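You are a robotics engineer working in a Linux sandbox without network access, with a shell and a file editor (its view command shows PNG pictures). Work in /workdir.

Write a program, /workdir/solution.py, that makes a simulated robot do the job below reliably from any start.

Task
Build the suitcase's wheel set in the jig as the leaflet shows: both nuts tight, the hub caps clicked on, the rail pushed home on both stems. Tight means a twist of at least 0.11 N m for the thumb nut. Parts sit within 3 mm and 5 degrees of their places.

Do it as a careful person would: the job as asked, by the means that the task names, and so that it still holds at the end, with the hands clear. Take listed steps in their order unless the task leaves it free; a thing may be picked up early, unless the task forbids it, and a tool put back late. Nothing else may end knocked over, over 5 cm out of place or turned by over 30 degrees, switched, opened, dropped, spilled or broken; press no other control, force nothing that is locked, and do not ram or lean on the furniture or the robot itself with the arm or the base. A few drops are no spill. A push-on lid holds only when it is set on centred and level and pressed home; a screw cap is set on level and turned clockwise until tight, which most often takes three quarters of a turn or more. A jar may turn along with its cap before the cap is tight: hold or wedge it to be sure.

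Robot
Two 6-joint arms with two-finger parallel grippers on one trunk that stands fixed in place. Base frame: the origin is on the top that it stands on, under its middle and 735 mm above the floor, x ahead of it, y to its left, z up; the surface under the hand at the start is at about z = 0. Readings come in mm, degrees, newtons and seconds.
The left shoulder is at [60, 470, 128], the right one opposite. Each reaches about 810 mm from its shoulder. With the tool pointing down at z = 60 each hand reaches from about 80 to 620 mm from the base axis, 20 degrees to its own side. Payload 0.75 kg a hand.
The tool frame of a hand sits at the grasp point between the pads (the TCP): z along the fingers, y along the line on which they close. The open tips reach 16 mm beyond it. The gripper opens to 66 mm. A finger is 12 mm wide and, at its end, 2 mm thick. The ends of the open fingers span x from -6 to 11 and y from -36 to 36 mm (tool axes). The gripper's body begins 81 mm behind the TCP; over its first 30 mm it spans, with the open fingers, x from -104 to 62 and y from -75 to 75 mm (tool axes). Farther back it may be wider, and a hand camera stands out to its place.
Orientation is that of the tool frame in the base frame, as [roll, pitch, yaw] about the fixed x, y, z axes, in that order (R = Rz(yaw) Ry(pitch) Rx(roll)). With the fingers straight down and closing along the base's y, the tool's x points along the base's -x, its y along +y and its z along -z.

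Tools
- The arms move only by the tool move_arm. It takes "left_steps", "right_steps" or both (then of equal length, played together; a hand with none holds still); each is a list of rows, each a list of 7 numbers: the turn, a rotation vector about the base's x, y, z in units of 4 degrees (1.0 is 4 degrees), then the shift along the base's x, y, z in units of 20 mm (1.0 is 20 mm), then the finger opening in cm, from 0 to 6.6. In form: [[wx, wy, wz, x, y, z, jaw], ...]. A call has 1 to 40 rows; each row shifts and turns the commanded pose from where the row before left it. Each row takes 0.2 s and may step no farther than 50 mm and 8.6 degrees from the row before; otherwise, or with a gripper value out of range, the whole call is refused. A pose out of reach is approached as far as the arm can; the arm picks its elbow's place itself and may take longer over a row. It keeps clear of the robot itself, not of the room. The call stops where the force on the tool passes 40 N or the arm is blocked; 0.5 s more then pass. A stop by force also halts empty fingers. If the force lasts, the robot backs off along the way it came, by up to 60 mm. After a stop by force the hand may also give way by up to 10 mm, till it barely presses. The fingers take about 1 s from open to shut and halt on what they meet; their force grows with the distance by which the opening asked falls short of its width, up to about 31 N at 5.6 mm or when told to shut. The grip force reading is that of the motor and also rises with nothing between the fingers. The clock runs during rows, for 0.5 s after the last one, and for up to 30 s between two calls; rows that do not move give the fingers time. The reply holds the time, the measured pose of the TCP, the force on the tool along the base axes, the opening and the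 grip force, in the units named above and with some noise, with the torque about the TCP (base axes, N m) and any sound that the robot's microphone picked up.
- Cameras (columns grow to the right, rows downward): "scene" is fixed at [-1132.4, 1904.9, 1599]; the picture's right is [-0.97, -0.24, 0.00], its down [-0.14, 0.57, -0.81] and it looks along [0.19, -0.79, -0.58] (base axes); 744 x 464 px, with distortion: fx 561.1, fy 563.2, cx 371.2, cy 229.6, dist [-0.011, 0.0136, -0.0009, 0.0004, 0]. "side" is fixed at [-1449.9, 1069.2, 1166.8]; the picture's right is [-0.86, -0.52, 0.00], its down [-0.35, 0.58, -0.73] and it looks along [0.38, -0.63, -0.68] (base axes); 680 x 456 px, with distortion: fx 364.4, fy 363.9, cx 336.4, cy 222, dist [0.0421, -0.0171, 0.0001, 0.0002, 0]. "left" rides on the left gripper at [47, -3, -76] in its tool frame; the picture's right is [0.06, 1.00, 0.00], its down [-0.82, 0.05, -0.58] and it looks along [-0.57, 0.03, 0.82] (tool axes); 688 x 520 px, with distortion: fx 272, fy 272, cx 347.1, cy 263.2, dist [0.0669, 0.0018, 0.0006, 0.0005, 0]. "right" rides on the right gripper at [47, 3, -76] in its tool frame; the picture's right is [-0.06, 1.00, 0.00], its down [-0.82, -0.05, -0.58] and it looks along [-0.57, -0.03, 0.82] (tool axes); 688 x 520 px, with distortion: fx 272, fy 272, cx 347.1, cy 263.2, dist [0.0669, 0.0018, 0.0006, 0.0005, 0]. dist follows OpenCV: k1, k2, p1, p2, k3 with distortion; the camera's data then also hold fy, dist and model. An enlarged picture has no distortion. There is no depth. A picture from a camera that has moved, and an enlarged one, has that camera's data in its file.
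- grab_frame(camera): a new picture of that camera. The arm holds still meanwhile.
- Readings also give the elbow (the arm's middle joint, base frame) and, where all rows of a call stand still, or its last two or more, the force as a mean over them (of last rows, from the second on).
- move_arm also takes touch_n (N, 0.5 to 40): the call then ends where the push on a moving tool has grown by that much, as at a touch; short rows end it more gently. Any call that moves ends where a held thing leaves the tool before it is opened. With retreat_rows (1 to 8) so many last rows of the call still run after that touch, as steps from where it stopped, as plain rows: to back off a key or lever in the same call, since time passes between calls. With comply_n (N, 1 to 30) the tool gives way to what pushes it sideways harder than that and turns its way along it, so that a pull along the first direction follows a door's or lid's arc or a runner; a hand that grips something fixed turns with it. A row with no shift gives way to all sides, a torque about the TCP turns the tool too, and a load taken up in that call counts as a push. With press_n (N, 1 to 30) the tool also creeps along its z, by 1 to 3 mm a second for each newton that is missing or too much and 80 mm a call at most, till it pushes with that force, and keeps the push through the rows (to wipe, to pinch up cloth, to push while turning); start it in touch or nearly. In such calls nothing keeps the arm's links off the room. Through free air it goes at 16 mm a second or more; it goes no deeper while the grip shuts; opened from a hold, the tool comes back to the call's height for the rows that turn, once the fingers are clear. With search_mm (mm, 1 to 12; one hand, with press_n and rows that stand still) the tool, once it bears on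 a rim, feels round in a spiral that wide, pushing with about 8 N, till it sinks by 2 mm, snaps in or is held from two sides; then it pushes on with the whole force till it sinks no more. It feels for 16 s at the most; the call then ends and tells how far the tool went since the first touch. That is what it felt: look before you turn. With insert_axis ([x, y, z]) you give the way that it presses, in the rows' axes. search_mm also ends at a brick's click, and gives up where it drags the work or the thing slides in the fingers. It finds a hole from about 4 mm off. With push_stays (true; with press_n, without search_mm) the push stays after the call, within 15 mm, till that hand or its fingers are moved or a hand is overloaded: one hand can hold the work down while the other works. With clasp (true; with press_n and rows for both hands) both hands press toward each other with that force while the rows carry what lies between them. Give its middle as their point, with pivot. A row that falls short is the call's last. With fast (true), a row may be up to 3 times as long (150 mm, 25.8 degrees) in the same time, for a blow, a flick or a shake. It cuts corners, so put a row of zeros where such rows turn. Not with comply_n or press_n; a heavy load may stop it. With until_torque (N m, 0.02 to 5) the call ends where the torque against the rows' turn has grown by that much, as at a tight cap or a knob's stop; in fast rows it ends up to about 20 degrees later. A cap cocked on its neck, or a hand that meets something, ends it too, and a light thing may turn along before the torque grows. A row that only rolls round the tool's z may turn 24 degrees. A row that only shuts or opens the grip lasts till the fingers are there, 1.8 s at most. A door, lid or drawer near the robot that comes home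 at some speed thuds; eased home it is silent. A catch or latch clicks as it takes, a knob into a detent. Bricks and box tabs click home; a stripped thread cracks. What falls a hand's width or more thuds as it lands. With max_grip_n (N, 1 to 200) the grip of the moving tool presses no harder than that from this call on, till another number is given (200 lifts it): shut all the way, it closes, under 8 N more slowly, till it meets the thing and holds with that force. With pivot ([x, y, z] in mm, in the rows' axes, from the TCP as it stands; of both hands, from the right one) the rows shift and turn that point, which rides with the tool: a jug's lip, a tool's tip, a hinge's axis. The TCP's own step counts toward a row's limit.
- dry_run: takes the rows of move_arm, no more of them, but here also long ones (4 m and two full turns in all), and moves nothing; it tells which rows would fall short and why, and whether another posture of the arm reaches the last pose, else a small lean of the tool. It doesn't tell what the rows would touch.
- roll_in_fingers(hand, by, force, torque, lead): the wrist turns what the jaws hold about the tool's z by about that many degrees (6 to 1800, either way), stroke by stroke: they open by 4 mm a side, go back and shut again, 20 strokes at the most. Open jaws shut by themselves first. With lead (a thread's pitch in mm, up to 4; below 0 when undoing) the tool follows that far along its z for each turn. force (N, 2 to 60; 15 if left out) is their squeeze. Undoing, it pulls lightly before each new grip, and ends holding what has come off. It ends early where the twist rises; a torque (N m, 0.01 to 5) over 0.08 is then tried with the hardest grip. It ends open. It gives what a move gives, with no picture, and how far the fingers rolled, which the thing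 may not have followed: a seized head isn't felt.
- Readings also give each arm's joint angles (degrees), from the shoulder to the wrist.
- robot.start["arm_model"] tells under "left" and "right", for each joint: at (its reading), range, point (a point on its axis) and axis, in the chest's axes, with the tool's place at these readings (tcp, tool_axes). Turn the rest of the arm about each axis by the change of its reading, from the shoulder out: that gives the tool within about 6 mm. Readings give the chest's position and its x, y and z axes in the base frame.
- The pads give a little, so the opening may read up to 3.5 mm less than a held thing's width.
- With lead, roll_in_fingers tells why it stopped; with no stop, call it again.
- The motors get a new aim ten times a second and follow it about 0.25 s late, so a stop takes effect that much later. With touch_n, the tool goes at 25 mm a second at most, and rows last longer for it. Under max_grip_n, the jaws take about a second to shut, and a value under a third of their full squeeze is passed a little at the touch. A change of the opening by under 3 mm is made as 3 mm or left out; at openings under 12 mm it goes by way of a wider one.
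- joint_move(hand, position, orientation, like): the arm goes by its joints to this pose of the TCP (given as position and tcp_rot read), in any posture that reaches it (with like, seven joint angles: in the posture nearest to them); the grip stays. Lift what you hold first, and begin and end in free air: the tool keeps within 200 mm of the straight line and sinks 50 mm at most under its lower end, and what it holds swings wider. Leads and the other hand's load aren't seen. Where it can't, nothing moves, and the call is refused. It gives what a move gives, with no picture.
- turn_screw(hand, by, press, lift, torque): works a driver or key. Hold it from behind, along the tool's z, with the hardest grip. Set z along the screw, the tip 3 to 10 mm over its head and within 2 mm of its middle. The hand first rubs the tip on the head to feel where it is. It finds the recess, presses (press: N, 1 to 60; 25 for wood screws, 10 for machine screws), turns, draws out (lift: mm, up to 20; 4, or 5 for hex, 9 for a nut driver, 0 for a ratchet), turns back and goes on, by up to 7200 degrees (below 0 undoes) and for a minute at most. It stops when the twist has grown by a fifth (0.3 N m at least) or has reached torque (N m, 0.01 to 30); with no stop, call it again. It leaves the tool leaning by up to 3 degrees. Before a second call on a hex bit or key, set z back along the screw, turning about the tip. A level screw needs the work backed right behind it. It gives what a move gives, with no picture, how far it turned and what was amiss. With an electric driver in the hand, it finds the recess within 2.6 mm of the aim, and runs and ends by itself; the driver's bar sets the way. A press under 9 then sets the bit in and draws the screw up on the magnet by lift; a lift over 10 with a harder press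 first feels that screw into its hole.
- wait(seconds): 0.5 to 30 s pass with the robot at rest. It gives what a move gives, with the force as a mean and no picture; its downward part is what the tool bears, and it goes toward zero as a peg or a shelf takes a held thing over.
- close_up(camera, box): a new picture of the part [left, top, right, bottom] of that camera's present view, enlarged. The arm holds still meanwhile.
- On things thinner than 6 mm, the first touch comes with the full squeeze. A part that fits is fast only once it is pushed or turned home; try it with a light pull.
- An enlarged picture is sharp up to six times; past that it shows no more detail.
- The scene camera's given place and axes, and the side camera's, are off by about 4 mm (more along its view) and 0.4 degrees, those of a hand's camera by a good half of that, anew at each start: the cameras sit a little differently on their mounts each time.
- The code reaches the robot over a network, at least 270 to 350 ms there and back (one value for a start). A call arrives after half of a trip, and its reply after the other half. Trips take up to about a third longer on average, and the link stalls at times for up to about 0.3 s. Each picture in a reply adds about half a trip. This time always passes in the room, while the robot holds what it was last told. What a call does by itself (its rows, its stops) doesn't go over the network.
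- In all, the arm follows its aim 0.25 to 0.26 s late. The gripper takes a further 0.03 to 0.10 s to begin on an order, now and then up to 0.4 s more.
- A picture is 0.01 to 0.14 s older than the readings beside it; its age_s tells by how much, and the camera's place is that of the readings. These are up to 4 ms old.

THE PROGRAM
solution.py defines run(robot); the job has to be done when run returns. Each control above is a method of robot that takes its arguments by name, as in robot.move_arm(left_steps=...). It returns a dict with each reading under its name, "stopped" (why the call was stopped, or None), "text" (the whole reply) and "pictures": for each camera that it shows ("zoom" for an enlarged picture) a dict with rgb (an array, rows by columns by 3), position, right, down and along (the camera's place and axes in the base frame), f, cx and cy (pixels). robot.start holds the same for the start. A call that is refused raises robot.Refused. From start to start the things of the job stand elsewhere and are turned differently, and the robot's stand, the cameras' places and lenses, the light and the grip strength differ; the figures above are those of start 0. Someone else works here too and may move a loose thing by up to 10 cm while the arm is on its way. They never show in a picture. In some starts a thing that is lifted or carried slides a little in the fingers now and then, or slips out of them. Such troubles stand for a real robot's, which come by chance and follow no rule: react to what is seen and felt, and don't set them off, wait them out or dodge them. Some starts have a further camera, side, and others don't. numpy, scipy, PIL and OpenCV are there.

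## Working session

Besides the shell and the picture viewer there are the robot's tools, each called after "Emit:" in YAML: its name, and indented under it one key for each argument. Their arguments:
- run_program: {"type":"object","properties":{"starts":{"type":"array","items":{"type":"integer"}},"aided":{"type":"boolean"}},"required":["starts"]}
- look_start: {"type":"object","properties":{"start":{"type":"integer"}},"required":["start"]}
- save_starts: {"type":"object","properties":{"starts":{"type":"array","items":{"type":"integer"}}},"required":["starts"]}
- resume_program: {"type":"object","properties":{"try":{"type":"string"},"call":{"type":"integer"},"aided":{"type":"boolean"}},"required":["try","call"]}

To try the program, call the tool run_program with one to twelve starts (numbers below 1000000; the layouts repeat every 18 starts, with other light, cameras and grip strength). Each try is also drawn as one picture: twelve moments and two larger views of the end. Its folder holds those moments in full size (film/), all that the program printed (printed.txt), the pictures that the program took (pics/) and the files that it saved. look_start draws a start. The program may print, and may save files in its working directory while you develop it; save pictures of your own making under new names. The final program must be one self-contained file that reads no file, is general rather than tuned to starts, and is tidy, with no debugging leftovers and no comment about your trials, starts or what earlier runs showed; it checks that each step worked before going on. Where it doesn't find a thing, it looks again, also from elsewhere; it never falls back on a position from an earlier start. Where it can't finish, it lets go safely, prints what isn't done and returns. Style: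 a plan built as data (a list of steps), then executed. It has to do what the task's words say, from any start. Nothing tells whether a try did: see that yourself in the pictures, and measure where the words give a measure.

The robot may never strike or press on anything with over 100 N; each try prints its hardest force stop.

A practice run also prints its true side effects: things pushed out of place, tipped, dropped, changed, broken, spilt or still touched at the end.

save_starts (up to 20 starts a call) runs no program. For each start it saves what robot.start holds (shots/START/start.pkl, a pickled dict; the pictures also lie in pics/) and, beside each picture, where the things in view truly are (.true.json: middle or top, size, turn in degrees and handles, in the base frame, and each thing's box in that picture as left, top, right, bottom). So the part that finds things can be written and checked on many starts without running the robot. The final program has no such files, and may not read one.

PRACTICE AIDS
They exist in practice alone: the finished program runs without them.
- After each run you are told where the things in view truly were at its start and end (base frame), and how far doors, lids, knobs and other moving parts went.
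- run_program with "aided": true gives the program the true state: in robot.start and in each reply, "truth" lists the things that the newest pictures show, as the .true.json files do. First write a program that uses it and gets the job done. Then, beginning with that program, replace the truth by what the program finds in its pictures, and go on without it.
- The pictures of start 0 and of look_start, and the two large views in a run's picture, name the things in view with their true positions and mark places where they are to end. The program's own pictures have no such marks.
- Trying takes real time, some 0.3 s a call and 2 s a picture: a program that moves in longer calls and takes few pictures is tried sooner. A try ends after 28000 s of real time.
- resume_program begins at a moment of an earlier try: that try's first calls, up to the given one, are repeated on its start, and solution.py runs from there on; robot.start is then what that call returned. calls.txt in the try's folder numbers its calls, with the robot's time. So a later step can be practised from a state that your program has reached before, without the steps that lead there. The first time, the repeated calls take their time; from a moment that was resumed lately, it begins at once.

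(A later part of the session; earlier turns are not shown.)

```bash
cd /workdir; wc -l m/*.py; cat m/f_build.py
```

```text
  100 m/a_kin.py
  272 m/b_vis.py
  316 m/c_arm.py
  197 m/d_world.py
  396 m/e_job.py
  349 m/f_build.py
   83 m/z_dev.py
 1713 total
# ---------------------------------------------------------------- building

AXLE_FOOT = 12.0  # heights of each part's foot in the finished set
AXLE_TIP = AXLE_FOOT + AXLE.height
LOWER_WHEEL, LEG_SEAT, UPPER_WHEEL, WASHER_SEAT, NUT_SEAT, CAP_SEAT = 20.0, 33.0, 46.0, 59.0, 63.5, 63.0
RAIL_HOME = np.array([-62.0, -11.5, BOARD_TOP])  # from midway between the axles, in the jig's axes
STEM_LENGTH = 26.0
STROKE = 310.0  # how far the wrist turns a nut at a time
TIGHT = 0.18  # N m at the wrist: the nut's twist, the wrist's friction and a margin


class Job(Handler):
    """The steps of the build, all done with the right hand."""

    def attempt(self, action, arguments, tries=6):
        for count in range(tries):
            try:
                if count:
                    self.recover()
                return action(self, *arguments)
            except (Setback, self.robot.Refused) as setback:
                self.note("SETBACK", setback)
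                trouble = setback
        raise Impasse(trouble)

    # -- fitting a held part

    def height(self):
        return self.arm.carried(self.arm.hold.foot)[2]

    def engage(self, place, rim, yaws, stir=0.0):
        """Set the held thing on a rim, trying each turn of the tool, until it goes a little way in."""
        arm, hold, kind = self.arm, self.arm.hold, self.arm.hold.thing.kind
        for attempt, yaw in enumerate(yaws):
            target = np.array([*place[:2], rim - 0.5]) + (attempt > 1 and not stir) * unit(180 + 100 * (attempt - 2))
            self.travel(arm, hold.pose_for([*target[:2], rim + 20], yaw))
            self.check_hold(arm)
            if kind is LEG:
                yaw += wrap(self.yaw - hold.yaw - yaw)
            arm.approach(hold.pose_for(target, yaw), hold.foot, 5)
            self.note("engaged", arm.carried(hold.foot) - target)
            arm.press(dip=5)
            self.note("dipped", arm.carried(hold.foot) - target)
            if kind in (WHEEL, LEG, WASHER) and rim - 3 < self.height() < rim - 1:  # caught askew on the tip
                arm.relax()
                arm.move(hold.pose_for(target - [0, 0, 3], yaw), step=2)
                arm.press(dip=5)
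                self.note("righted", arm.carried(hold.foot) - target)
            if stir and self.height() > rim - 2.5:
                arm.stir(stir)
                self.note("stirred", arm.carried(hold.foot) - target)
            if kind is BEARING and self.height() > rim - 2.5:
                arm.bear_down(10)
                self.note("borne", arm.carried(hold.foot) - target)
            if kind is NUT and self.height() > rim - 2.5:
                arm.twist(180, 8.4)
                self.note("screwed", arm.carried(hold.foot) - target)
                if self.height() > rim - 2:
                    arm.twist(-240, 8.4)
                else:
                    return
            if kind is AXLE:
                for angle in (11, -22, 11):
                    if self.height() > rim - 4.5:
                        arm.press(dip=8)
                        arm.twist(angle)
                        self.note("twisted", arm.carried(hold.foot) - target)
            if self.height() < rim - {AXLE: 4.5, BEARING: 1.5}.get(kind, 2.5):
                return
            arm.relax()
            arm.move(hold.pose_for([*target[:2], rim + 20], yaw), step=8)
        raise Setback(f"the {kind.name} does not go in")

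    def sink(self, foot, force=0.0):
        """Go straight on down to this height of the foot and bear on it; how much too high the foot stays."""
        arm = self.arm
        arm.move(at_height(arm.goal, foot - (axes_of(arm.goal) @ arm.hold.foot)[2]), step=5, onward=True)
        if force:
            arm.press(force)
        self.note("sunk", foot, "excess", self.height() - foot, "off", (arm.pose - arm.goal)[[0, 1, 3, 4, 5]], np.round(arm.reply["right_contact_force"]))
        return self.height() - foot

    def press_on(self, top, *forces, until=lambda: False):
        """Press on a point with the fingertips."""
        arm, pose = self.arm, make_pose(top + TIP, self.arm.pose[3])
        arm.opening = 12.0
        self.travel(arm, pose + [0, 0, 12, 0, 0, 0])
        arm.approach(pose, TIP, 5)
        with suppress(Setback):  # a stop on force only ends the push
            for force in forces:
                if not until():
                    arm.bear_down(force)
                    self.note("pressed", force, arm.pose - pose, np.round(arm.reply["right_contact_force"]))
        arm.relax()
        arm.move(arm.pose + [0, 0, 12, 0, 0, 0], step=8)

    # -- checking a fitted part

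    def inspect(self, kind, station, seat):
        """Where a part's foot is at a station, from two views; None if it does not show there."""
        arm, expected = self.arm, at_height(self.stations[station], seat)
        above = make_pose((*expected[:2], max(seat + kind.face + 30, AXLE_TIP + FINGERTIP + 14)), arm.pose[3])
        if apart(arm.pose, above) < 12:
            arm.move(at_height(arm.pose, above[2]), step=15)
        else:
            self.travel(arm, above)
        arm.opening, system, sums = FULL_OPENING, np.zeros((3, 3)), np.zeros(3)
        for shift in (-10, 38):
            arm.move(above + [*shift * unit(above[3]), 0, 0, 0], step=25, rest=2)
            fit = self.measure(arm, kind, expected, self.yaw, 4.0)
            if fit is None or kind is BEARING and fit.contrast < 15:
                return None
            eye = self.view.place - [0, 0, kind.face]
            ray = (fit.centre - eye) / np.linalg.norm(fit.centre - eye)
            across = np.eye(3) - np.outer(ray, ray)
            system, sums = system + across, sums + across @ eye
        foot = np.linalg.solve(system, sums)
        self.note("inspect", kind.name, foot - expected, fit.yaw - self.yaw)
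        return foot

    def confirm(self, thing, station, seat, seen_by=None, slack=3.5):
        """See that a part sits on its seat, and take it off the list of loose things."""
        foot = self.inspect(seen_by or thing.kind, station, seat)
        if foot is None:
            raise Setback(f"the {thing.kind.name} is not in its place")
        if foot[2] - seat > slack:
            thing.foot = foot
            raise Setback(f"the {thing.kind.name} is not down on its seat")
        self.bench.strike(thing)
        return foot

    # -- the steps

    def seat_axle(self, station):
        self.fetch(self.next_loose(AXLE))
        self.engage(self.stations[station], BOARD_TOP, self.yaw + np.array([0, 30, 15, 45, 0, 30, 15, 45]), stir=3)
        self.sink(AXLE_FOOT, 4)
        self.stations[station, :2] = self.confirm(self.let_go(self.arm, AXLE_FOOT), station, AXLE_FOOT)[:2]

    def slide_on(self, kind, station, seat):
        """Slide a wheel, a leg or a washer down an axle."""
        arm, hold = self.arm, self.fetch(self.next_loose(kind))
        yaw = 40 + wrap(self.yaw - hold.yaw - 40) if kind is LEG else self.yaw
        self.engage(self.stations[station], AXLE_TIP, [yaw] * 6)
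        for foot in np.append(np.arange(AXLE_TIP - 12, seat + 6, -14), seat - 0.5):
            if self.sink(foot) > 4:
                arm.stir(2, 2)
        if self.height() > seat + 8:
            raise Setback(f"the {kind.name} sticks on the axle")
        thing = self.let_go(arm, seat)
        if kind is LEG:
            return self.confirm(thing, station, seat, slack=14)
        if kind is WASHER:
            if self.inspect(BEARING, station, UPPER_WHEEL) is not None:
                raise Setback("the washer does not cover the bearing")
            return self.bench.strike(thing)
        foot = self.confirm(thing, station, seat, BEARING)
        if apart(foot, self.stations[station]) < 2:
            self.stations[station, :2] += 0.5 * (foot - self.stations[station])[:2]

    def start_bearing(self, wheel):
        """Take a bearing and push it a little way into a wheel that lies on the table."""
        arm = self.arm
        if self.choose_grasp(wheel, True)[0] is None:
            self.bring_in(wheel)
        hold = self.fetch(self.next_loose(BEARING))
        for _ in range(3):
            grasp = self.choose_grasp(wheel, True)[1]
            if grasp is None:
                break
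            self.travel(arm, self.high(arm, hold.pose_for(wheel.foot + 35 * unit(grasp[0]) + [0, 0, 60], grasp[0]), 0))
            if self.still_there(arm, wheel):
                wheel.bearing, rim = hold.thing, wheel.foot[2] + WHEEL.height
                self.engage(wheel.foot, rim, [grasp[0]] * 4, stir=1.5)
                self.sink(rim - 5, 8)
                self.let_go(arm, rim, spare=4.0)
                return arm.move(arm.pose + [0, 0, 14, 0, 0, 0], step=8)
        raise Setback("the wheel has been moved")

    def press_bearing(self):
        """Press a bearing home in a wheel."""
        arm, wheel, pressed_from = self.arm, self.next_loose(WHEEL), []
        for _ in range(6):
            if wheel.bearing is None:
                self.start_bearing(wheel)
            arm.opening = FULL_OPENING
            self.travel(arm, make_pose(wheel.foot + [0, 0, 50], arm.pose[3]))
            hub = self.measure(arm, WHEEL, wheel.foot, span=4.0)
            if hub is None or hub.share < 0.6:
                self.search(wheel)
                continue
            wheel.foot, proud = hub.centre, self.pride(hub.centre)
            if proud is None:
                wheel.bearing = None
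                continue
            self.bench.strike(wheel.bearing)
            if proud < 1.2 or len(pressed_from) > 1 and pressed_from[-1] - 0.3 < proud < 2.2:
                return
            self.press_on(wheel.foot + [0, 0, BEARING.height + proud], 25 if pressed_from else 22)
            pressed_from.append(proud)
        self.bring_in(wheel)
        raise Setback("the bearing does not go home")

    def pride(self, foot):
        """How far the bearing stands too high in the wheel that was just measured; None if there is none."""
        fits = [self.view.fit(BEARING.outline, BEARING.colour, foot + [0, 0, BEARING.face + rise], 0.0, 2.0) for rise in (0, 4, 8)]
        fits = [fit for fit in fits if fit and fit.share > 0.5 and fit.contrast > 15]
        if not fits:
            return None
        best = max(fits, key=lambda fit: fit.share * fit.contrast)
        ray = best.centre - self.view.place
        top = self.view.place + ray * ((foot - self.view.place)[:2] @ ray[:2]) / (ray[:2] @ ray[:2])
        self.note("pride", top - foot - [0, 0, BEARING.face], best.growth, best.share, best.contrast)
        return top[2] - foot[2] - BEARING.face

    def screw_nut(self, station):
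        """Set a nut on its thread and turn it, stroke by stroke, until it holds the twist."""
        arm, place, nut = self.arm, self.stations[station], self.next_loose(NUT)
        start = make_pose((*place[:2], NUT_SEAT + 4 + FINGERTIP), arm.bearing_to(place) + STROKE / 2)
        if apart(nut.foot, place) > 6:
            self.fetch(nut)
            self.engage(place, AXLE_TIP + 0.5, [start[3] - 60] * 6)
            if self.sink(AXLE_TIP - 4, 5) < -3:  # an upturned nut finds no thread and slides right down
                arm.twist(-200, 8.4)
                arm.relax()
                arm.move(arm.pose + [0, 0, 30, 0, 0, 0], step=8)
                self.turn_over(arm)
                raise Setback("the nut was upside down")
            arm.twist(arm.pose[3] - start[3] + STROKE, 8.4)
            self.let_go(arm, NUT_SEAT + 3)
        else:
            arm.opening = opening_for(NUT)
            self.travel(arm, start + [0, 0, 20, 0, 0, 0])
        for _ in range(14):
            arm.twist(arm.pose[3] - start[3], 8.4)
            for _ in range(3):
                if np.linalg.norm(arm.pose[:3] - start[:3]) > 1.8:
                    arm.approach(start, TIP, 2, 0.8)
            if not NUT.fits(arm.grip(0, max_grip_n=20)):
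                self.recover()
                self.search(nut)
                raise Setback("the nut is not on its thread")
            arm.twist(STROKE, 8.4, until_torque=0.1)
            self.note("stroke", arm.pose - start, arm.gap, arm.reply["right_wrist_torque"][2])
            tight = arm.reply["stopped"] and self.holds_twist()
            arm.relax()
            arm.grip(opening_for(NUT), max_grip_n=200)
            if tight:
                return self.confirm(nut, station, NUT_SEAT, slack=2.5)
        raise Setback("the nut does not get tight")

    def holds_twist(self):
        """Creep on clockwise; whether the twist rises to that of a tight nut."""
        arm, twists = self.arm, []
        while arm.joints[5] < STROKE / 2 + 6 and len(twists) < 14:
            arm.twist(3, 1.5)
            twists.append(arm.reply["right_wrist_torque"][2])
            if len(twists) >= 3 and not 0.07 < np.mean(twists[-3:]) < TIGHT:
                break
        self.note("creep", np.array(twists))
        return len(twists) >= 3 and np.mean(twists[-3:]) >= TIGHT

    def click_cap(self, station):
        """Set a cap on a nut and press on it until it snaps."""
        arm, place, cap = self.arm, self.stations[station], self.next_loose(CAP)
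        if apart(cap.foot, place) > 6:
            self.fetch(cap)
            arm.snapped = False
            self.engage(place, NUT_SEAT + NUT.height, [self.yaw] * 4, stir=1.5)
            self.sink(CAP_SEAT + 2, 3)
            self.let_go(arm, CAP_SEAT + 3)
            arm.move(arm.pose + [0, 0, 22, 0, 0, 0], step=10)
        self.press_on(at_height(place, CAP_SEAT + CAP.height + 3), 10, 17, 23, until=lambda: arm.snapped)
        if arm.snapped:
            return self.bench.strike(cap)
        if self.inspect(CAP, station, CAP_SEAT) is None:
            self.search(cap)
        self.confirm(cap, station, CAP_SEAT, slack=1.5)

    def rail_place(self, short, aside=0.0):
        """The rail's foot when it stands this far short of home."""
        return self.stations.mean(0) + about(2, self.yaw) @ (RAIL_HOME + [-short, aside, 0])

    def rail_error(self, foot):
        return (foot - self.rail_place(0)) @ about(2, self.yaw)

    def stand_rail(self):
        """Stand the rail on the board behind the stems."""
        arm = self.arm
        hold = arm.hold or self.fetch(self.next_loose(RAIL))
        bearing = arm.bearing_to(self.middle)
        pose = hold.pose_for(self.rail_place(STEM_LENGTH + 10), bearing + wrap(self.yaw + 90 - hold.yaw - bearing, 180))
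        self.travel(arm, hover_over(pose))
        arm.glide(pose + [0, 0, 15, 0, 0, 0], step=20)
        arm.approach(pose - [0, 0, 0.5, 0, 0, 0], hold.foot, 5)
        self.let_go(arm, BOARD_TOP)

    def push_rail(self):
        """Slide the rail over the board, onto both stems and up against their collars."""
        arm, rail = self.arm, self.next_loose(RAIL)
        hold = self.fetch(rail)
        error = self.rail_error(rail.foot)
        if not -60 < error[0] < 6 or abs(error[1]) > 12 or abs(wrap(rail.yaw - self.yaw - 90, 180)) > 10:
            self.stand_rail()
            raise Setback("the rail was not behind the stems")
        yaw = arm.pose[3] + wrap(self.yaw + 90 - rail.yaw, 180)
        for aside in (0, 0, 1.5, -1.5, 3, -3):
            if self.rail_error(arm.carried(hold.foot))[0] < 5 - STEM_LENGTH:
                for short in (STEM_LENGTH + 7, STEM_LENGTH + 2, STEM_LENGTH - 10):
                    arm.move(hold.pose_for(self.rail_place(short, aside), yaw), step=2, onward=short < STEM_LENGTH + 7, rest=2)
                    self.note("push", short, self.rail_error(arm.carried(hold.foot)), arm.pose[3:], np.round(arm.reply["right_contact_force"]))
        if self.rail_error(arm.carried(hold.foot))[0] > 5 - STEM_LENGTH:
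            arm.move(hold.pose_for(self.rail_place(-13), yaw), step=2, onward=True, rest=3)
            self.note("pushed", self.rail_error(arm.carried(hold.foot)), arm.pose[3:], np.round(arm.reply["right_contact_force"]))
        self.let_go(arm, BOARD_TOP)
        self.over_rail(arm, rail)
        if not self.trace_rail(arm.look(), rail):
            raise Setback("the rail does not show")
        ends = [self.rail_error(rail.foot + end * unit(rail.yaw))[0] for end in (-75, 75)]
        self.note("rail ends", ends, self.rail_error(rail.foot))
        if min(ends) < -2.2:
            raise Setback("the rail is not home")


BOTH = (0, 1)
PLAN = [("survey the bench", Job.survey, ())]
PLAN += [(f"axle {n + 1} in its pocket", Job.seat_axle, (n,)) for n in BOTH]
for n in BOTH:
    PLAN += [(f"lower bearing {n + 1}", Job.press_bearing, ()), (f"lower wheel {n + 1}", Job.slide_on, (WHEEL, n, LOWER_WHEEL))]
PLAN += [(f"leg {n + 1}", Job.slide_on, (LEG, n, LEG_SEAT)) for n in BOTH]
for n in BOTH:
    PLAN += [(f"upper bearing {n + 1}", Job.press_bearing, ()), (f"upper wheel {n + 1}", Job.slide_on, (WHEEL, n, UPPER_WHEEL))]
PLAN += [(f"washer {n + 1}", Job.slide_on, (WASHER, n, WASHER_SEAT)) for n in BOTH]
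PLAN += [(f"thumb nut {n + 1}", Job.screw_nut, (n,)) for n in BOTH]
PLAN += [(f"hub cap {n + 1}", Job.click_cap, (n,)) for n in BOTH]
PLAN += [("rail behind the stems", Job.stand_rail, ()), ("rail home", Job.push_rail, ())]


def run(robot):
    job = Job(robot)
    for done, (_, action, arguments) in enumerate(PLAN):
        try:
            job.attempt(action, arguments)
        except Impasse as trouble:
            print(f"Stopped: {trouble}. Not done: {', '.join(step[0] for step in PLAN[done:])}.")
            break
    else:
        print("The wheel set is built.")
    job.withdraw()
```

```bash
cd /workdir; cat m/e_job.py; cat mk.py; cat m/z_dev.py; cat x/e58.py
```

```text
# ---------------------------------------------------------------- moving parts about

SURVEY = {
    "left": [(260, 220, 250, -15, 0, 20), (210, 230, 250, -15, -10, 20), (240, 20, 250, 15, -10, 20),
             (310, 100, 250, 30, -10, 20), (370, 120, 250, 0, -10, 20), (410, 120, 250, 0, -20, 20),
             (470, 130, 250, 60, -20, -10), (350, 80, 150, 10, 0, -20), (260, 60, 140, 30, 15, 0),
             (200, 40, 130, -10, -15, -10), (240, 0, 150, -60, 0, 15), (330, 20, 150, -110, -15, 0),
             (330, 60, 130, -150, 0, -10)],
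    "right": [(330, -430, 250, 15, -20, 20), (310, -430, 250, 0, -10, 20), (100, -250, 250, -15, 10, 10),
              (150, -200, 250, 15, -10, 20), (220, -90, 250, 15, 10, 20), (310, -90, 250, 135, -20, -20),
              (250, -200, 250, 105, -20, 0), (100, -330, 250, 105, -20, -10), (330, -420, 250, 105, -20, -20),
              (460, -310, 250, 120, -20, -20), (470, -180, 250, 120, -20, -20), (380, -130, 150, 120, -10, -15),
              (260, -120, 150, 90, 15, 0), (330, -60, 130, 10, 10, -15), (420, -240, 140, 60, 0, -20),
              (260, -240, 140, -30, 20, 20), (400, -340, 150, -60, -20, 0), (300, -330, 160, -100, 0, 15),
              (400, -280, 120, 0, 0, 0), (400, -110, 120, 0, 0, 0), (330, -220, 260, 0, -20, -20), (250, -20, 110, 60, 0, 0)]}
QUARTER_TURN = (-40.0, 50.0)  # the leans between which the gripper's body clears the table
PARKING = {"left": make_pose((280, 380, 300), -20), "right": make_pose((300, -420, 230), 10)}


@dataclass
class Hold:
    """A thing in a hand."""
    thing: Thing
    foot: np.ndarray  # in the tool frame
    yaw: float  # the thing's turn less the tool's
    pitch: float  # the tool's lean about its y at which the thing is level
    share: float = 0.0  # how well its outline has fitted

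    def pose_for(self, foot, yaw):
        """The pose, at this turn of the tool, that puts the thing's foot there."""
        pose = make_pose(foot, yaw, self.pitch * unit(yaw - 90)[:2])
        pose[:3] -= axes_of(pose) @ self.foot
        return pose


class Handler:
    """Finds loose parts, takes them and carries them, with one arm at a time."""

    def __init__(self, robot):
        self.robot = robot
        self.arms = {side: Arm(robot, side) for side in ("left", "right")}
        self.arm = self.busy = self.arms["right"]

    def note(self, *words):
        pass

    # -- getting about

    def high(self, arm, pose, z=TRAVEL):
        """This pose at travelling height, drawn in toward the shoulder as far as need be."""
        pose = at_height(pose, max(z, pose[2]))
        while arm.joints_for(pose)[2] < 28:
            pose[:3] -= 4 * unit(arm.bearing_to(pose))
        return pose

    def rise(self, arm):
        here = arm.pose
        if here[2] < TRAVEL - 10:
            clear = here + [*(-min(HOVER, TRAVEL - here[2]) * axes_of(here)[:, 2]), 0, 0, 0]
            arm.move(self.high(arm, clear, 0), self.high(arm, clear), step=25)
        if arm.played > 40:
            arm.restart(self.high(arm, arm.pose + [0, 0, 5, 0, 0, 0]))

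    def use(self, arm):
        """Get the other arm out of the way."""
        if arm is not self.busy:
            self.park(self.busy)
        self.busy = arm

    def travel(self, arm, pose):
        """Go to a pose over the top of everything."""
        self.use(arm)
        if apart(arm.pose, pose) > 12 or abs(arm.pose[3] - pose[3]) > 12 or arm.played == np.inf:
            self.rise(arm)
            arm.glide(self.high(arm, pose), pose)
        else:
            arm.glide(pose, step=25)

    def park(self, arm):
        self.rise(arm)
        parking = PARKING[arm.side]
        over = self.high(arm, (arm.pose + parking) / 2, parking[2])
        arm.move(self.high(arm, arm.pose, 220), over, parking)

    # -- the survey

    def survey(self):
        pictures, marks = {}, {}
        for side, arm in self.arms.items():
            arm.restart(self.high(arm, arm.pose, 300))
        for side, arm in self.arms.items():
            shots = []
            for pose in SURVEY[side]:
                self.travel(arm, np.array(pose, float))
                shots.append((arm.reading, arm.picture()))
            *marks[side], misfit = arm.calibrate(shots)
            pictures[side] = [picture for _, picture in shots]
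            self.note("calibrated", side, len(marks[side][0]), misfit, arm.errors)
        self.align_arms(marks)

        def plans(*sides):
            return (Plan.below(self.arms[side].view_of(picture)) for side in sides for picture in pictures[side])

        jig = find_jig([fit for plan in plans("right") for fit in detect(plan, SCREW)])
        if jig is None:
            raise Setback("the jig was not found")
        self.middle, self.yaw = jig
        self.stations = self.middle * [1, 1, 0] + POCKET_PLACES @ about(2, self.yaw).T
        self.bench = Bench(plans("right", "left"))
        self.bench.things += [Thing(STACK, station.copy()) for station in self.stations]
        self.note("jig", self.middle, self.yaw, [(t.kind.name, *t.foot[:2].round().tolist()) for t in self.bench.things])

    def align_arms(self, marks):
        """Turn each arm's world about its shoulder until the landmarks that both saw fall together."""
        def swung(side, angle):
            shoulder = SHOULDERS[side][:2]
            return (marks[side][1] - shoulder) @ about(2, angle)[:2, :2].T + shoulder

        angles = np.zeros(2)
        for gate in (40, 15, 5):
            near = apart(swung("left", angles[0])[:, None], swung("right", angles[1])[None]) < gate
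            i, j = np.nonzero(near & (marks["left"][0][:, None] == marks["right"][0]))
            angles = least_squares(lambda a: np.append(swung("left", a[0])[i] - swung("right", a[1])[j], 0.3 * a),
                                   angles, loss="soft_l1").x
        self.arms["left"].errors[0] += angles[0]
        self.arms["right"].errors[0] += angles[1]
        self.note("aligned", angles, len(i))

    # -- finding loose parts

    def level(self, point):
        """The height of what a part at this place stands on."""
        local = (point - self.middle) @ about(2, self.yaw)
        return BOARD_TOP if np.all(abs(local[:2]) < BOARD_HALF) else 0.0

    def may_stand(self, point, level):
        return level == self.level(point) and (level > 0 or self.bench.read(self.bench.cover, point) < 0.7)

    def sight(self, plan, thing):
        """Update a loose thing from a plan; how far it has moved, or None if it does not show."""
        kind, others = thing.kind, self.bench.others(thing, -1 if thing.foot[2] in (0, BOARD_TOP) else 8)
        fits = [fit for level in {0, BOARD_TOP, thing.foot[2]} for fit in detect(plan, kind, level)
                if (level == thing.foot[2] if apart(fit.centre, thing.foot) < 8 else self.may_stand(fit.centre, level))
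                and all(apart(fit.centre, t.foot) > 15 for t in others if (kind, t.kind) != (WHEEL, BEARING))]
        if not fits:
            return None
        fit = min(fits, key=lambda f: apart(f.centre, thing.foot))
        moved = apart(fit.centre, thing.foot)
        thing.foot, thing.yaw = np.append(fit.centre[:2], round(fit.centre[2] - kind.face, 3)), fit.yaw
        self.note("sight", kind.name, thing.foot, moved, fit.growth, fit.share)
        return moved

    def search(self, thing):
        """Look for a thing from all round its last place, then from the survey's poses; how far it has moved."""
        near = [(arm, make_pose([*thing.foot[:2], 175] + 60 * unit(arm.bearing_to(thing.foot) + turn), arm.bearing_to(thing.foot) + turn))
                for turn in (0, 100, -100, 160) for arm in [self.busy]]
        near = [(arm, pose) for arm, pose in near if arm.reaches(pose, 28) and self.roomy(arm, pose)]
        far = sorted(((self.arms[side], np.array(pose, float)) for side in SURVEY for pose in SURVEY[side]),
                     key=lambda look: apart(look[1][:3] + look[1][2] * axes_of(look[1])[:, 2], thing.foot) + 120 * (look[0] is not self.busy))
        for arm, pose in near + far:
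            arm.opening = 0 if arm.hold else FULL_OPENING
            self.travel(arm, pose)
            moved = self.sight(Plan.below(arm.look()), thing)
            if moved is not None:
                return moved
        raise Impasse(f"the {thing.kind.name} cannot be found")

    def roomy(self, arm, pose):
        """Whether the hand is well clear of the robot and of all that stands on the table."""
        hand = pose[:3] + hand_points(FULL_OPENING) @ axes_of(pose).T
        return min(apart(pose, TRUNK), apart(pose, SHOULDERS[arm.side])) > 200 and self.bench.room(hand).min() > 10

    def still_there(self, arm, thing):
        """Look at a thing from where the hand is; if it has gone, find it again."""
        here, yaw, view = arm.pose, thing.yaw, arm.look()
        moved = self.sight(Plan.around(view, thing.foot, 160, thing.foot[2] + thing.kind.face), thing)
        if moved is None:
            moved = self.search(thing)
            if moved > 3 or thing.kind is RAIL:
                return False
            self.travel(arm, here)
        if thing.kind is RAIL:
            return moved < 15 and self.trace_rail(view, thing)
        return moved < 10 and (thing.kind is not LEG or abs(wrap(thing.yaw - yaw)) < 8)

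    def over_rail(self, arm, rail):
        """Go where the camera looks straight down on the rail's middle, with the rail across the picture."""
        bearing = arm.bearing_to(rail.foot)
        yaws = bearing + wrap(rail.yaw + np.array([90, -90]) - bearing)
        poses = [make_pose(rail.foot + 47 * unit(yaw) + [0, 0, 180], yaw) for yaw in sorted(yaws, key=lambda yaw: abs(yaw - bearing))]
        self.travel(arm, next((pose for pose in poses if arm.reaches(pose)), self.high(arm, poses[0])))

    def trace_rail(self, view, rail):
        for span in (9.0, 3.0):
            fit = view.fit(RAIL.outline, RAIL.colour, rail.foot + [0, 0, RAIL.face], rail.yaw, span)
            self.note("rail", fit and (fit.centre, fit.yaw, fit.growth, fit.share, fit.contrast))
            if fit is None:
                return False
            rail.foot[:2], rail.yaw = fit.centre[:2], fit.yaw
        return fit.share > 0.5

    def next_loose(self, kind):
        loose = [t for t in self.bench.things if t.kind is kind]
        if not loose:
            loose = [Thing(kind, self.middle.copy())]
            self.search(loose[0])
            self.bench.put(loose[0])
        return loose[0]

    # -- taking and leaving them

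    def clear_of_body(self, arm, pose, margin=12.0):
        """Whether the arm can come down to this pose without meeting the robot itself."""
        if min(apart(point, body) for point in (pose, wrist_of(pose)) for body in (TRUNK, SHOULDERS[arm.side])) > 240:
            return True
        if apart(pose, TRUNK) < 200:
            pose = pose - make_pose(margin * unit(heading(pose)))
        self.use(arm)
        return arm.permits(self.high(arm, arm.pose), self.high(arm, hover_over(pose)), hover_over(pose), pose)

    def choose_grasp(self, thing, upright):
        arms = [self.arm] if upright else self.arms.values()
        options = sorted((grasp[0] + (0.5 if arm is not self.busy else 0), arm.side, *grasp[1:])
                         for arm in arms for grasp in grasps(self.bench, arm, thing, upright))
        for margin in (12.0,) if upright else (12.0, 0.0):
            for cost, side, *grasp in options[:70]:
                if not (upright and cost > 6) and self.clear_of_body(self.arms[side], grasp_pose(thing, *grasp), margin):
                    self.note("grasp", thing.kind.name, side, cost, np.array(grasp))
                    return self.arms[side], grasp
        return None, None

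    def pick(self, thing, upright=True):
        """Take a thing and tell with which arm; None if there is no grasp, or no upright one for the right hand."""
        for _ in range(4):
            arm, grasp = self.choose_grasp(thing, upright)
            if arm is None:
                return None
            yaw, arm.opening = thing.yaw, FULL_OPENING
            thing.missed += (tuple(grasp),)
            if thing.kind is RAIL:
                self.over_rail(arm, thing)
            else:
                self.travel(arm, hover_over(grasp_pose(thing, *grasp)))
            if self.still_there(arm, thing):
                if thing.kind in (LEG, RAIL):
                    grasp[0] += wrap(thing.yaw - yaw, 180)
                if thing.kind is RAIL:
                    self.travel(arm, hover_over(grasp_pose(thing, *grasp)))
                self.close_on(arm, thing, grasp_pose(thing, *grasp))
                thing.missed = ()
                return arm
            thing.missed = ()
        raise Setback(f"the {thing.kind.name} keeps moving")

    def close_on(self, arm, thing, pose):
        kind = thing.kind
        arm.opening = opening_for(kind)
        above = pose - np.append(max(kind.height - kind.tips + 8, 14) * axes_of(pose)[:, 2], [0, 0, 0])
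        for _ in range(3):
            arm.glide(above, step=20)
            if apart(arm.pose, above) < 2.5:
                break
        arm.approach(pose, TIP, 5)
        if arm.pose[2] - pose[2] > 1.5:
            arm.press(dip=arm.pose[2] - pose[2])
        self.note("at grasp", arm.pose - pose)
        if arm.pose[2] - pose[2] > 3.5:
            raise Setback(f"the fingers did not get down round the {kind.name}")
        arm.grip(0)
        self.note("gap", arm.gap, arm.pose - pose)
        if not kind.fits(arm.gap):
            raise Setback(f"the {kind.name} is not in the fingers")
        axes = axes_of(arm.pose)
        foot = (thing.foot - arm.pose[:3]) @ axes
        arm.hold = Hold(thing, foot * [1, 0, 1], thing.yaw - arm.pose[3], np.degrees(np.arcsin(-axes[2, 0])))
        self.bench.strike(thing)
        self.check_hold(arm)

    def check_hold(self, arm):
        """Measure where the thing sits in the fingers."""
        hold, kind = arm.hold, arm.hold.thing.kind
        if not kind.fits(arm.gap):
            raise Setback(f"the {kind.name} has slipped out")
        fit = kind is not RAIL and self.measure(arm, kind, arm.carried(hold.foot), arm.pose[3] + hold.yaw)
        if kind in (WHEEL, BEARING) and (fit.share if fit else 0) < hold.share - 0.25:
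            raise Setback(f"the {kind.name} has tilted in the fingers")
        if fit:
            hold.share = max(hold.share, fit.share)
            bore = self.view.bore(LEG_BORE, fit.centre + [0, 0, LEG.face], 4.0) if kind is LEG else None
            if bore is not None:
                self.note("bore", bore - fit.centre)
                fit.centre[:2] = bore[:2]
            hold.foot = (fit.centre - arm.pose[:3]) @ axes_of(arm.pose)
            hold.yaw = fit.yaw - arm.pose[3]

    def measure(self, arm, kind, foot, yaw=0.0, span=3.0):
        """Fit a part's outline in an enlarged view, near this place of its foot; None if it does not show."""
        face = foot + [0, 0, kind.face]
        self.view = arm.look_closely(face, np.linalg.norm(kind.outline.points, axis=1).max() + 10)
        fit = self.view.fit(kind.outline, kind.colour, face, yaw, span)
        self.note("measure", kind.name, "z", foot[2], fit and (fit.centre - face, fit.yaw - yaw, fit.growth, fit.share, fit.contrast))
        if fit and fit.share > 0.33:
            fit.centre[2] = foot[2]
            return fit

    def let_go(self, arm, level, spare=12.0):
        thing = arm.hold.thing
        thing.foot, thing.yaw = np.append(arm.carried(arm.hold.foot)[:2], level), arm.pose[3] + arm.hold.yaw
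        arm.release(thing.kind.width + spare)
        arm.hold = None
        self.bench.put(thing)
        return thing

    def set_down(self, arm, pitches=()):
        """Put a held thing on a free spot where the right hand can work on it upright, and at these leans too."""
        hold, thing, options = arm.hold, arm.hold.thing, []
        spots = np.moveaxis(np.mgrid[120:520:12, -500:110:12, :1], 0, -1).reshape(-1, 3).astype(float)
        room, reach = self.bench.room(spots + [0, 0, 2]), apart(spots, SHOULDERS["right"])
        fine = (room > (WHEEL if thing.kind is BEARING else thing.kind).width / 2 + 8) & (reach > 260) & (reach < 530) & (apart(spots, TRUNK) > 170)
        costs = apart(spots, arm.pose) / 300 - np.minimum(room, 60) / 15
        for spot, cost in sorted(zip(spots[fine].tolist(), costs[fine]), key=lambda option: option[1]):
            for turn in (0, -25, 25, -50, 50, -90, 90, -130, 130, -160, 160):
                poses = [replace(hold, pitch=pitch).pose_for(spot, arm.bearing_to(spot) + turn) for pitch in (hold.pitch, *pitches)]
                if all(arm.reaches(pose, 32) and arm.reaches(hover_over(pose), 28) for pose in poses):
                    middles, radii = Thing(thing.kind, np.array(spot), poses[0][3] + hold.yaw).discs()
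                    hand = np.vstack([pose[:3] + hand_points(opening_for(thing.kind)) @ axes_of(pose).T for pose in poses])
                    tight = max(0, 14 - (self.bench.room(middles) - radii).min()) + max(0, 8 - self.bench.room(hand).min())
                    options.append((cost + tight + max(folding(arm, pose) for pose in poses) + abs(turn) / 100, poses))
            if len(options) > (1000 if pitches else 200):
                break
        options.sort(key=lambda option: option[0])
        pose = next((poses[0] for _, poses in options[:70] if all(self.clear_of_body(arm, pose) for pose in poses)), None)
        if pose is None:
            raise Setback("there is no free spot")
        self.note("set down", pose, options[0][0])
        self.travel(arm, hover_over(pose))
        arm.move(pose + [0, 0, 10, 0, 0, 0], step=12)
        arm.move(pose - [0, 0, 1.5, 0, 0, 0], step=5)
        return self.let_go(arm, 0.0)

    def turn_over(self, arm):
        """Turn a held disc upside down in two quarter turns, standing it on its rim in between."""
        thing, pitch = self.set_down(arm, QUARTER_TURN), 0.0
        kind, yaw = thing.kind, arm.pose[3]
        for start, end, corner in ((kind.height / 2, kind.width / 2, -3), (kind.width / 2, kind.height / 2, 3)):
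            pivot = TIP + [corner, 0, -1.5]
            for height, lean in zip((start, end), QUARTER_TURN):
                swing = [Hold(thing, pivot, 0, p).pose_for(at_height(thing.foot, 22), yaw) for p in np.linspace(pitch, lean, 10)]
                arm.glide(*swing)
                arm.approach(swing[-1] + [0, 0, height - 22, 0, 0, 0], pivot, 5)
                pitch = lean
                self.note("quarter", arm.carried(pivot) - at_height(thing.foot, height))
                if lean > 0:
                    arm.release(kind.width + 12)
                elif not kind.fits(arm.grip(0)):
                    raise Setback(f"the {kind.name} is not in the fingers")

    def bring_in(self, thing):
        """Ferry a thing to where the right hand can work on it upright."""
        arm = self.pick(thing, upright=False)
        if arm is None:
            raise Setback(f"the {thing.kind.name} is out of reach")
        self.set_down(arm)

    def fetch(self, thing):
        """Take a thing upright in the right hand."""
        for _ in range(3):
            if self.pick(thing):
                return self.arm.hold
            self.bring_in(thing)
        raise Setback(f"the {thing.kind.name} cannot be taken")

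    def recover(self):
        """Empty the working hand and lift it clear; what has slipped out of it is looked for where it fell."""
        arm = self.busy
        arm.back_off()
        if arm.hold:
            thing = arm.hold.thing
            if thing.kind.fits(arm.grip(0, max_grip_n=200)):
                self.set_down(arm)
            else:
                thing.foot, arm.hold = np.append(arm.pose[:2], self.level(arm.pose[:3])), None
                self.bench.put(thing)
        arm.grip(max(arm.gap + 12, 30), max_grip_n=200)
        self.rise(arm)

    def withdraw(self):
        """Leave the bench with both hands empty and clear."""
        for _ in range(3):
            try:
                self.recover()
                return self.park(self.busy)
            except (Setback, self.robot.Refused):
                self.busy.forget()


import sys
s=''.join(open(f'm/{f}.py').read() for f in ('a_kin','b_vis','c_arm','d_world','e_job','f_build'))
if 'final' not in sys.argv:
    cfg={k:(int(v) if v.isdigit() else v) for k,v in (a.split('=') for a in sys.argv[1:])}
    s+=open('m/z_dev.py').read().replace('@CFG@',repr(cfg))
    if 'exp' in cfg: s+='\n'+open(cfg['exp']).read()
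open('solution.py','w').write(s); compile(s,'solution.py','exec')


# ---- development wrapper (not part of the final program)
import pickle, os, re, traceback, json, time
cv2.setNumThreads(1)
np.set_printoptions(precision=2, suppress=True, linewidth=200)
CFG = @CFG@
class Proxy:
    def __init__(s, robot): s._r, s.n, s.start, s.Refused, s.t = robot, 0, robot.start, robot.Refused, 0; s.log = open('log.txt', 'w', buffering=1); s.job = None; s.odd = None; s.quiet = ()
    def __getattr__(s, name):
        if name.startswith('_'): raise AttributeError(name)
        def call(**k):
            s.n += 1
            try: r = getattr(s._r, name)(**k)
            except s.Refused as e: print(f'  !{s.n} {name} refused {e}', file=s.log); raise
            s.t = r.get('t', s.t)
            for l in r.get('text', '').split('\n'):
                if name not in ('grab_frame', 'close_up') and l and not re.match(r'(t:|left_|right_|chest|(left|right) joints allow|stops so far|truth)', l): print(f'  #{s.n} {name}: {l[:330]}', file=s.log)
            if r.get('truth') and name == 'close_up' and s.job:
                p = s.job.arm.pose; T = r['truth']; T = T.get('things', T) if isinstance(T, dict) else T
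                print('    truth', *[f"{t['name'].split()[-1]}{[round(x) for x in t['centre']]}z{t['foot_top_z']}t{t['tilt']}".replace(' ', '') for t in T if 'centre' in t and t['name'].split()[-1] in KN and apart(t['centre'], p) < 60 and t['name'].split()[-1] not in s.quiet], file=s.log)
            if r.get('truth') and name in ('grab_frame', 'close_up'):
                T = r['truth']; T = T.get('things', T) if isinstance(T, dict) else T
                odd = [f"{t['name'].split()[-1]}{[round(x) for x in t['centre']]}z{t['foot_top_z']}t{t['tilt']}".replace(' ', '') for t in T if 'centre' in t and t['name'].split()[-1] in KN and t['name'].split()[0] in ('wheel', 'suitcase', 'castor', 'thumb', 'hub') and t.get('tilt', 0) > 6]
                if odd and odd != s.odd: print(f'  TILTED {s.n}', *odd, file=s.log); s.odd = odd
            return r
        return call
def fmt(w):
    if isinstance(w, (tuple, list)): return '(' + ' '.join(fmt(x) for x in w) + ')'
    if isinstance(w, (float, np.floating)): return f'{w:.2f}'
    return re.sub(r'\s+', ' ', str(w))
Handler.note = lambda s, *w: print(f'{s.robot.n}', *map(fmt, w), file=s.robot.log)
_send = Arm.send
def send(s, commands, **o):
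    before = s.joints.copy(); _send(s, commands, **o)
    print(s.side, s.robot.n, *np.round([*before, *s.joints, *s.sent, *s.ways, s.push[1]], 3), file=open('moves.txt', 'a'))
Arm.send = send
KN = {k.name: k for k in (*PARTS, STACK)}
def save(job, i):
    st = dict(arms={s: {k: v for k, v in a.__dict__.items() if k not in ('robot', 'reply')} for s, a in job.arms.items()}, busy=job.busy and job.busy.side, n=job.robot.n, step=i)
    def plain(v):
        if isinstance(v, Thing): return ('THING', id(v), {**plain(v.__dict__), 'kind': v.kind.name})
        if isinstance(v, Bench): return ('BENCH', plain(v.__dict__))
        if isinstance(v, dict): return {k: plain(x) for k, x in v.items()}
        if isinstance(v, list): return [plain(x) for x in v]
        if isinstance(v, np.ndarray) and v.size > 1e5: return v.astype(np.float16)
        return v
    st['job'] = plain({k: v for k, v in job.__dict__.items() if k not in ('robot', 'arms', 'arm', 'busy', 'view')})
    st['pics'] = {s: {**p, 'rgb': p['rgb'] * 0} for s, p in job.robot.start['pictures'].items() if s in job.arms}
    import gzip; pickle.dump(st, gzip.open(f'state{i}.pkl.gz', 'wb', 1))
def restore(job, f):
    import gzip; st = pickle.load(gzip.open(f)); memo = {}
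    def live(v):
        if isinstance(v, tuple) and v and isinstance(v[0], str) and v[0] == 'THING': return memo.setdefault(v[1], Thing(**{**{k: x for k, x in live(v[2]).items() if k != 'fitted'}, 'kind': KN[v[2]['kind']]}))
        if isinstance(v, tuple) and v and isinstance(v[0], str) and v[0] == 'BENCH': b = Bench.__new__(Bench); b.__dict__.update(live(v[1])); return b
        if isinstance(v, dict): return {k: live(x) for k, x in v.items()}
        if isinstance(v, list): return [live(x) for x in v]
        if isinstance(v, np.ndarray) and v.dtype == np.float16: return v.astype(np.float32)
        return v
    job.__dict__.update(live(st['job'])); job.busy = job.arms.get(st['busy']); job.robot.n = st['n']
    for s, a in job.arms.items(): a.__dict__.update(st['arms'][s])
    for a in job.arms.values(): a.sent = st['arms'][a.side].get('sent', a.command)
    job.robot.start = {**job.robot.start, 'pictures': st['pics']}
    if st['step'] == 1: job.stations = job.middle * [1, 1, 0] + POCKET_PLACES @ about(2, job.yaw).T
    if not any(t.kind is STACK for t in job.bench.things): job.bench.things += [Thing(STACK, p.copy()) for p in job.stations]
    if not hasattr(job.bench, 'cover'): job.bench.cover = job.bench.other * 0
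    if 'played' not in st['arms']['right']:
        for a in job.arms.values(): a.played = 99; a.lags = Arm(job.robot, a.side).lags
    return st['step']
def run(robot):
    robot = Proxy(robot); job = robot.job = Job(robot); first = 0
    if CFG.get('resume'): first = restore(job, '/workdir/' + CFG['resume'])
    try:
        for i, (name, action, arguments) in list(enumerate(PLAN))[first:CFG.get('last')]:
            if i:
                job.arm.read(robot.wait(seconds=0.5)) if i != first else None
                save(job, i)
            robot.quiet = ('axle',) * (i > 2)
            print(f'== {i} {name} (call {robot.n}, t {robot.t:.0f}, cpu {time.process_time():.0f})', file=robot.log)
            job.attempt(action, arguments) if hasattr(job, 'attempt') else action(job, *arguments)
        print('DONE'); print('DONE', file=robot.log); job.withdraw()
    except Exception as e:
        print('FAILED', i, name, repr(e)[:150]); print('FAILED', traceback.format_exc()[-700:], file=robot.log)
_restore = restore
def restore(job, f):
    r = _restore(job, f); a = job.arm; a.forget(); a.opening = 66.0
    nut = job.next_loose(NUT); nut.foot[:2] = (163, -156)
    job.recover(); return r
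```

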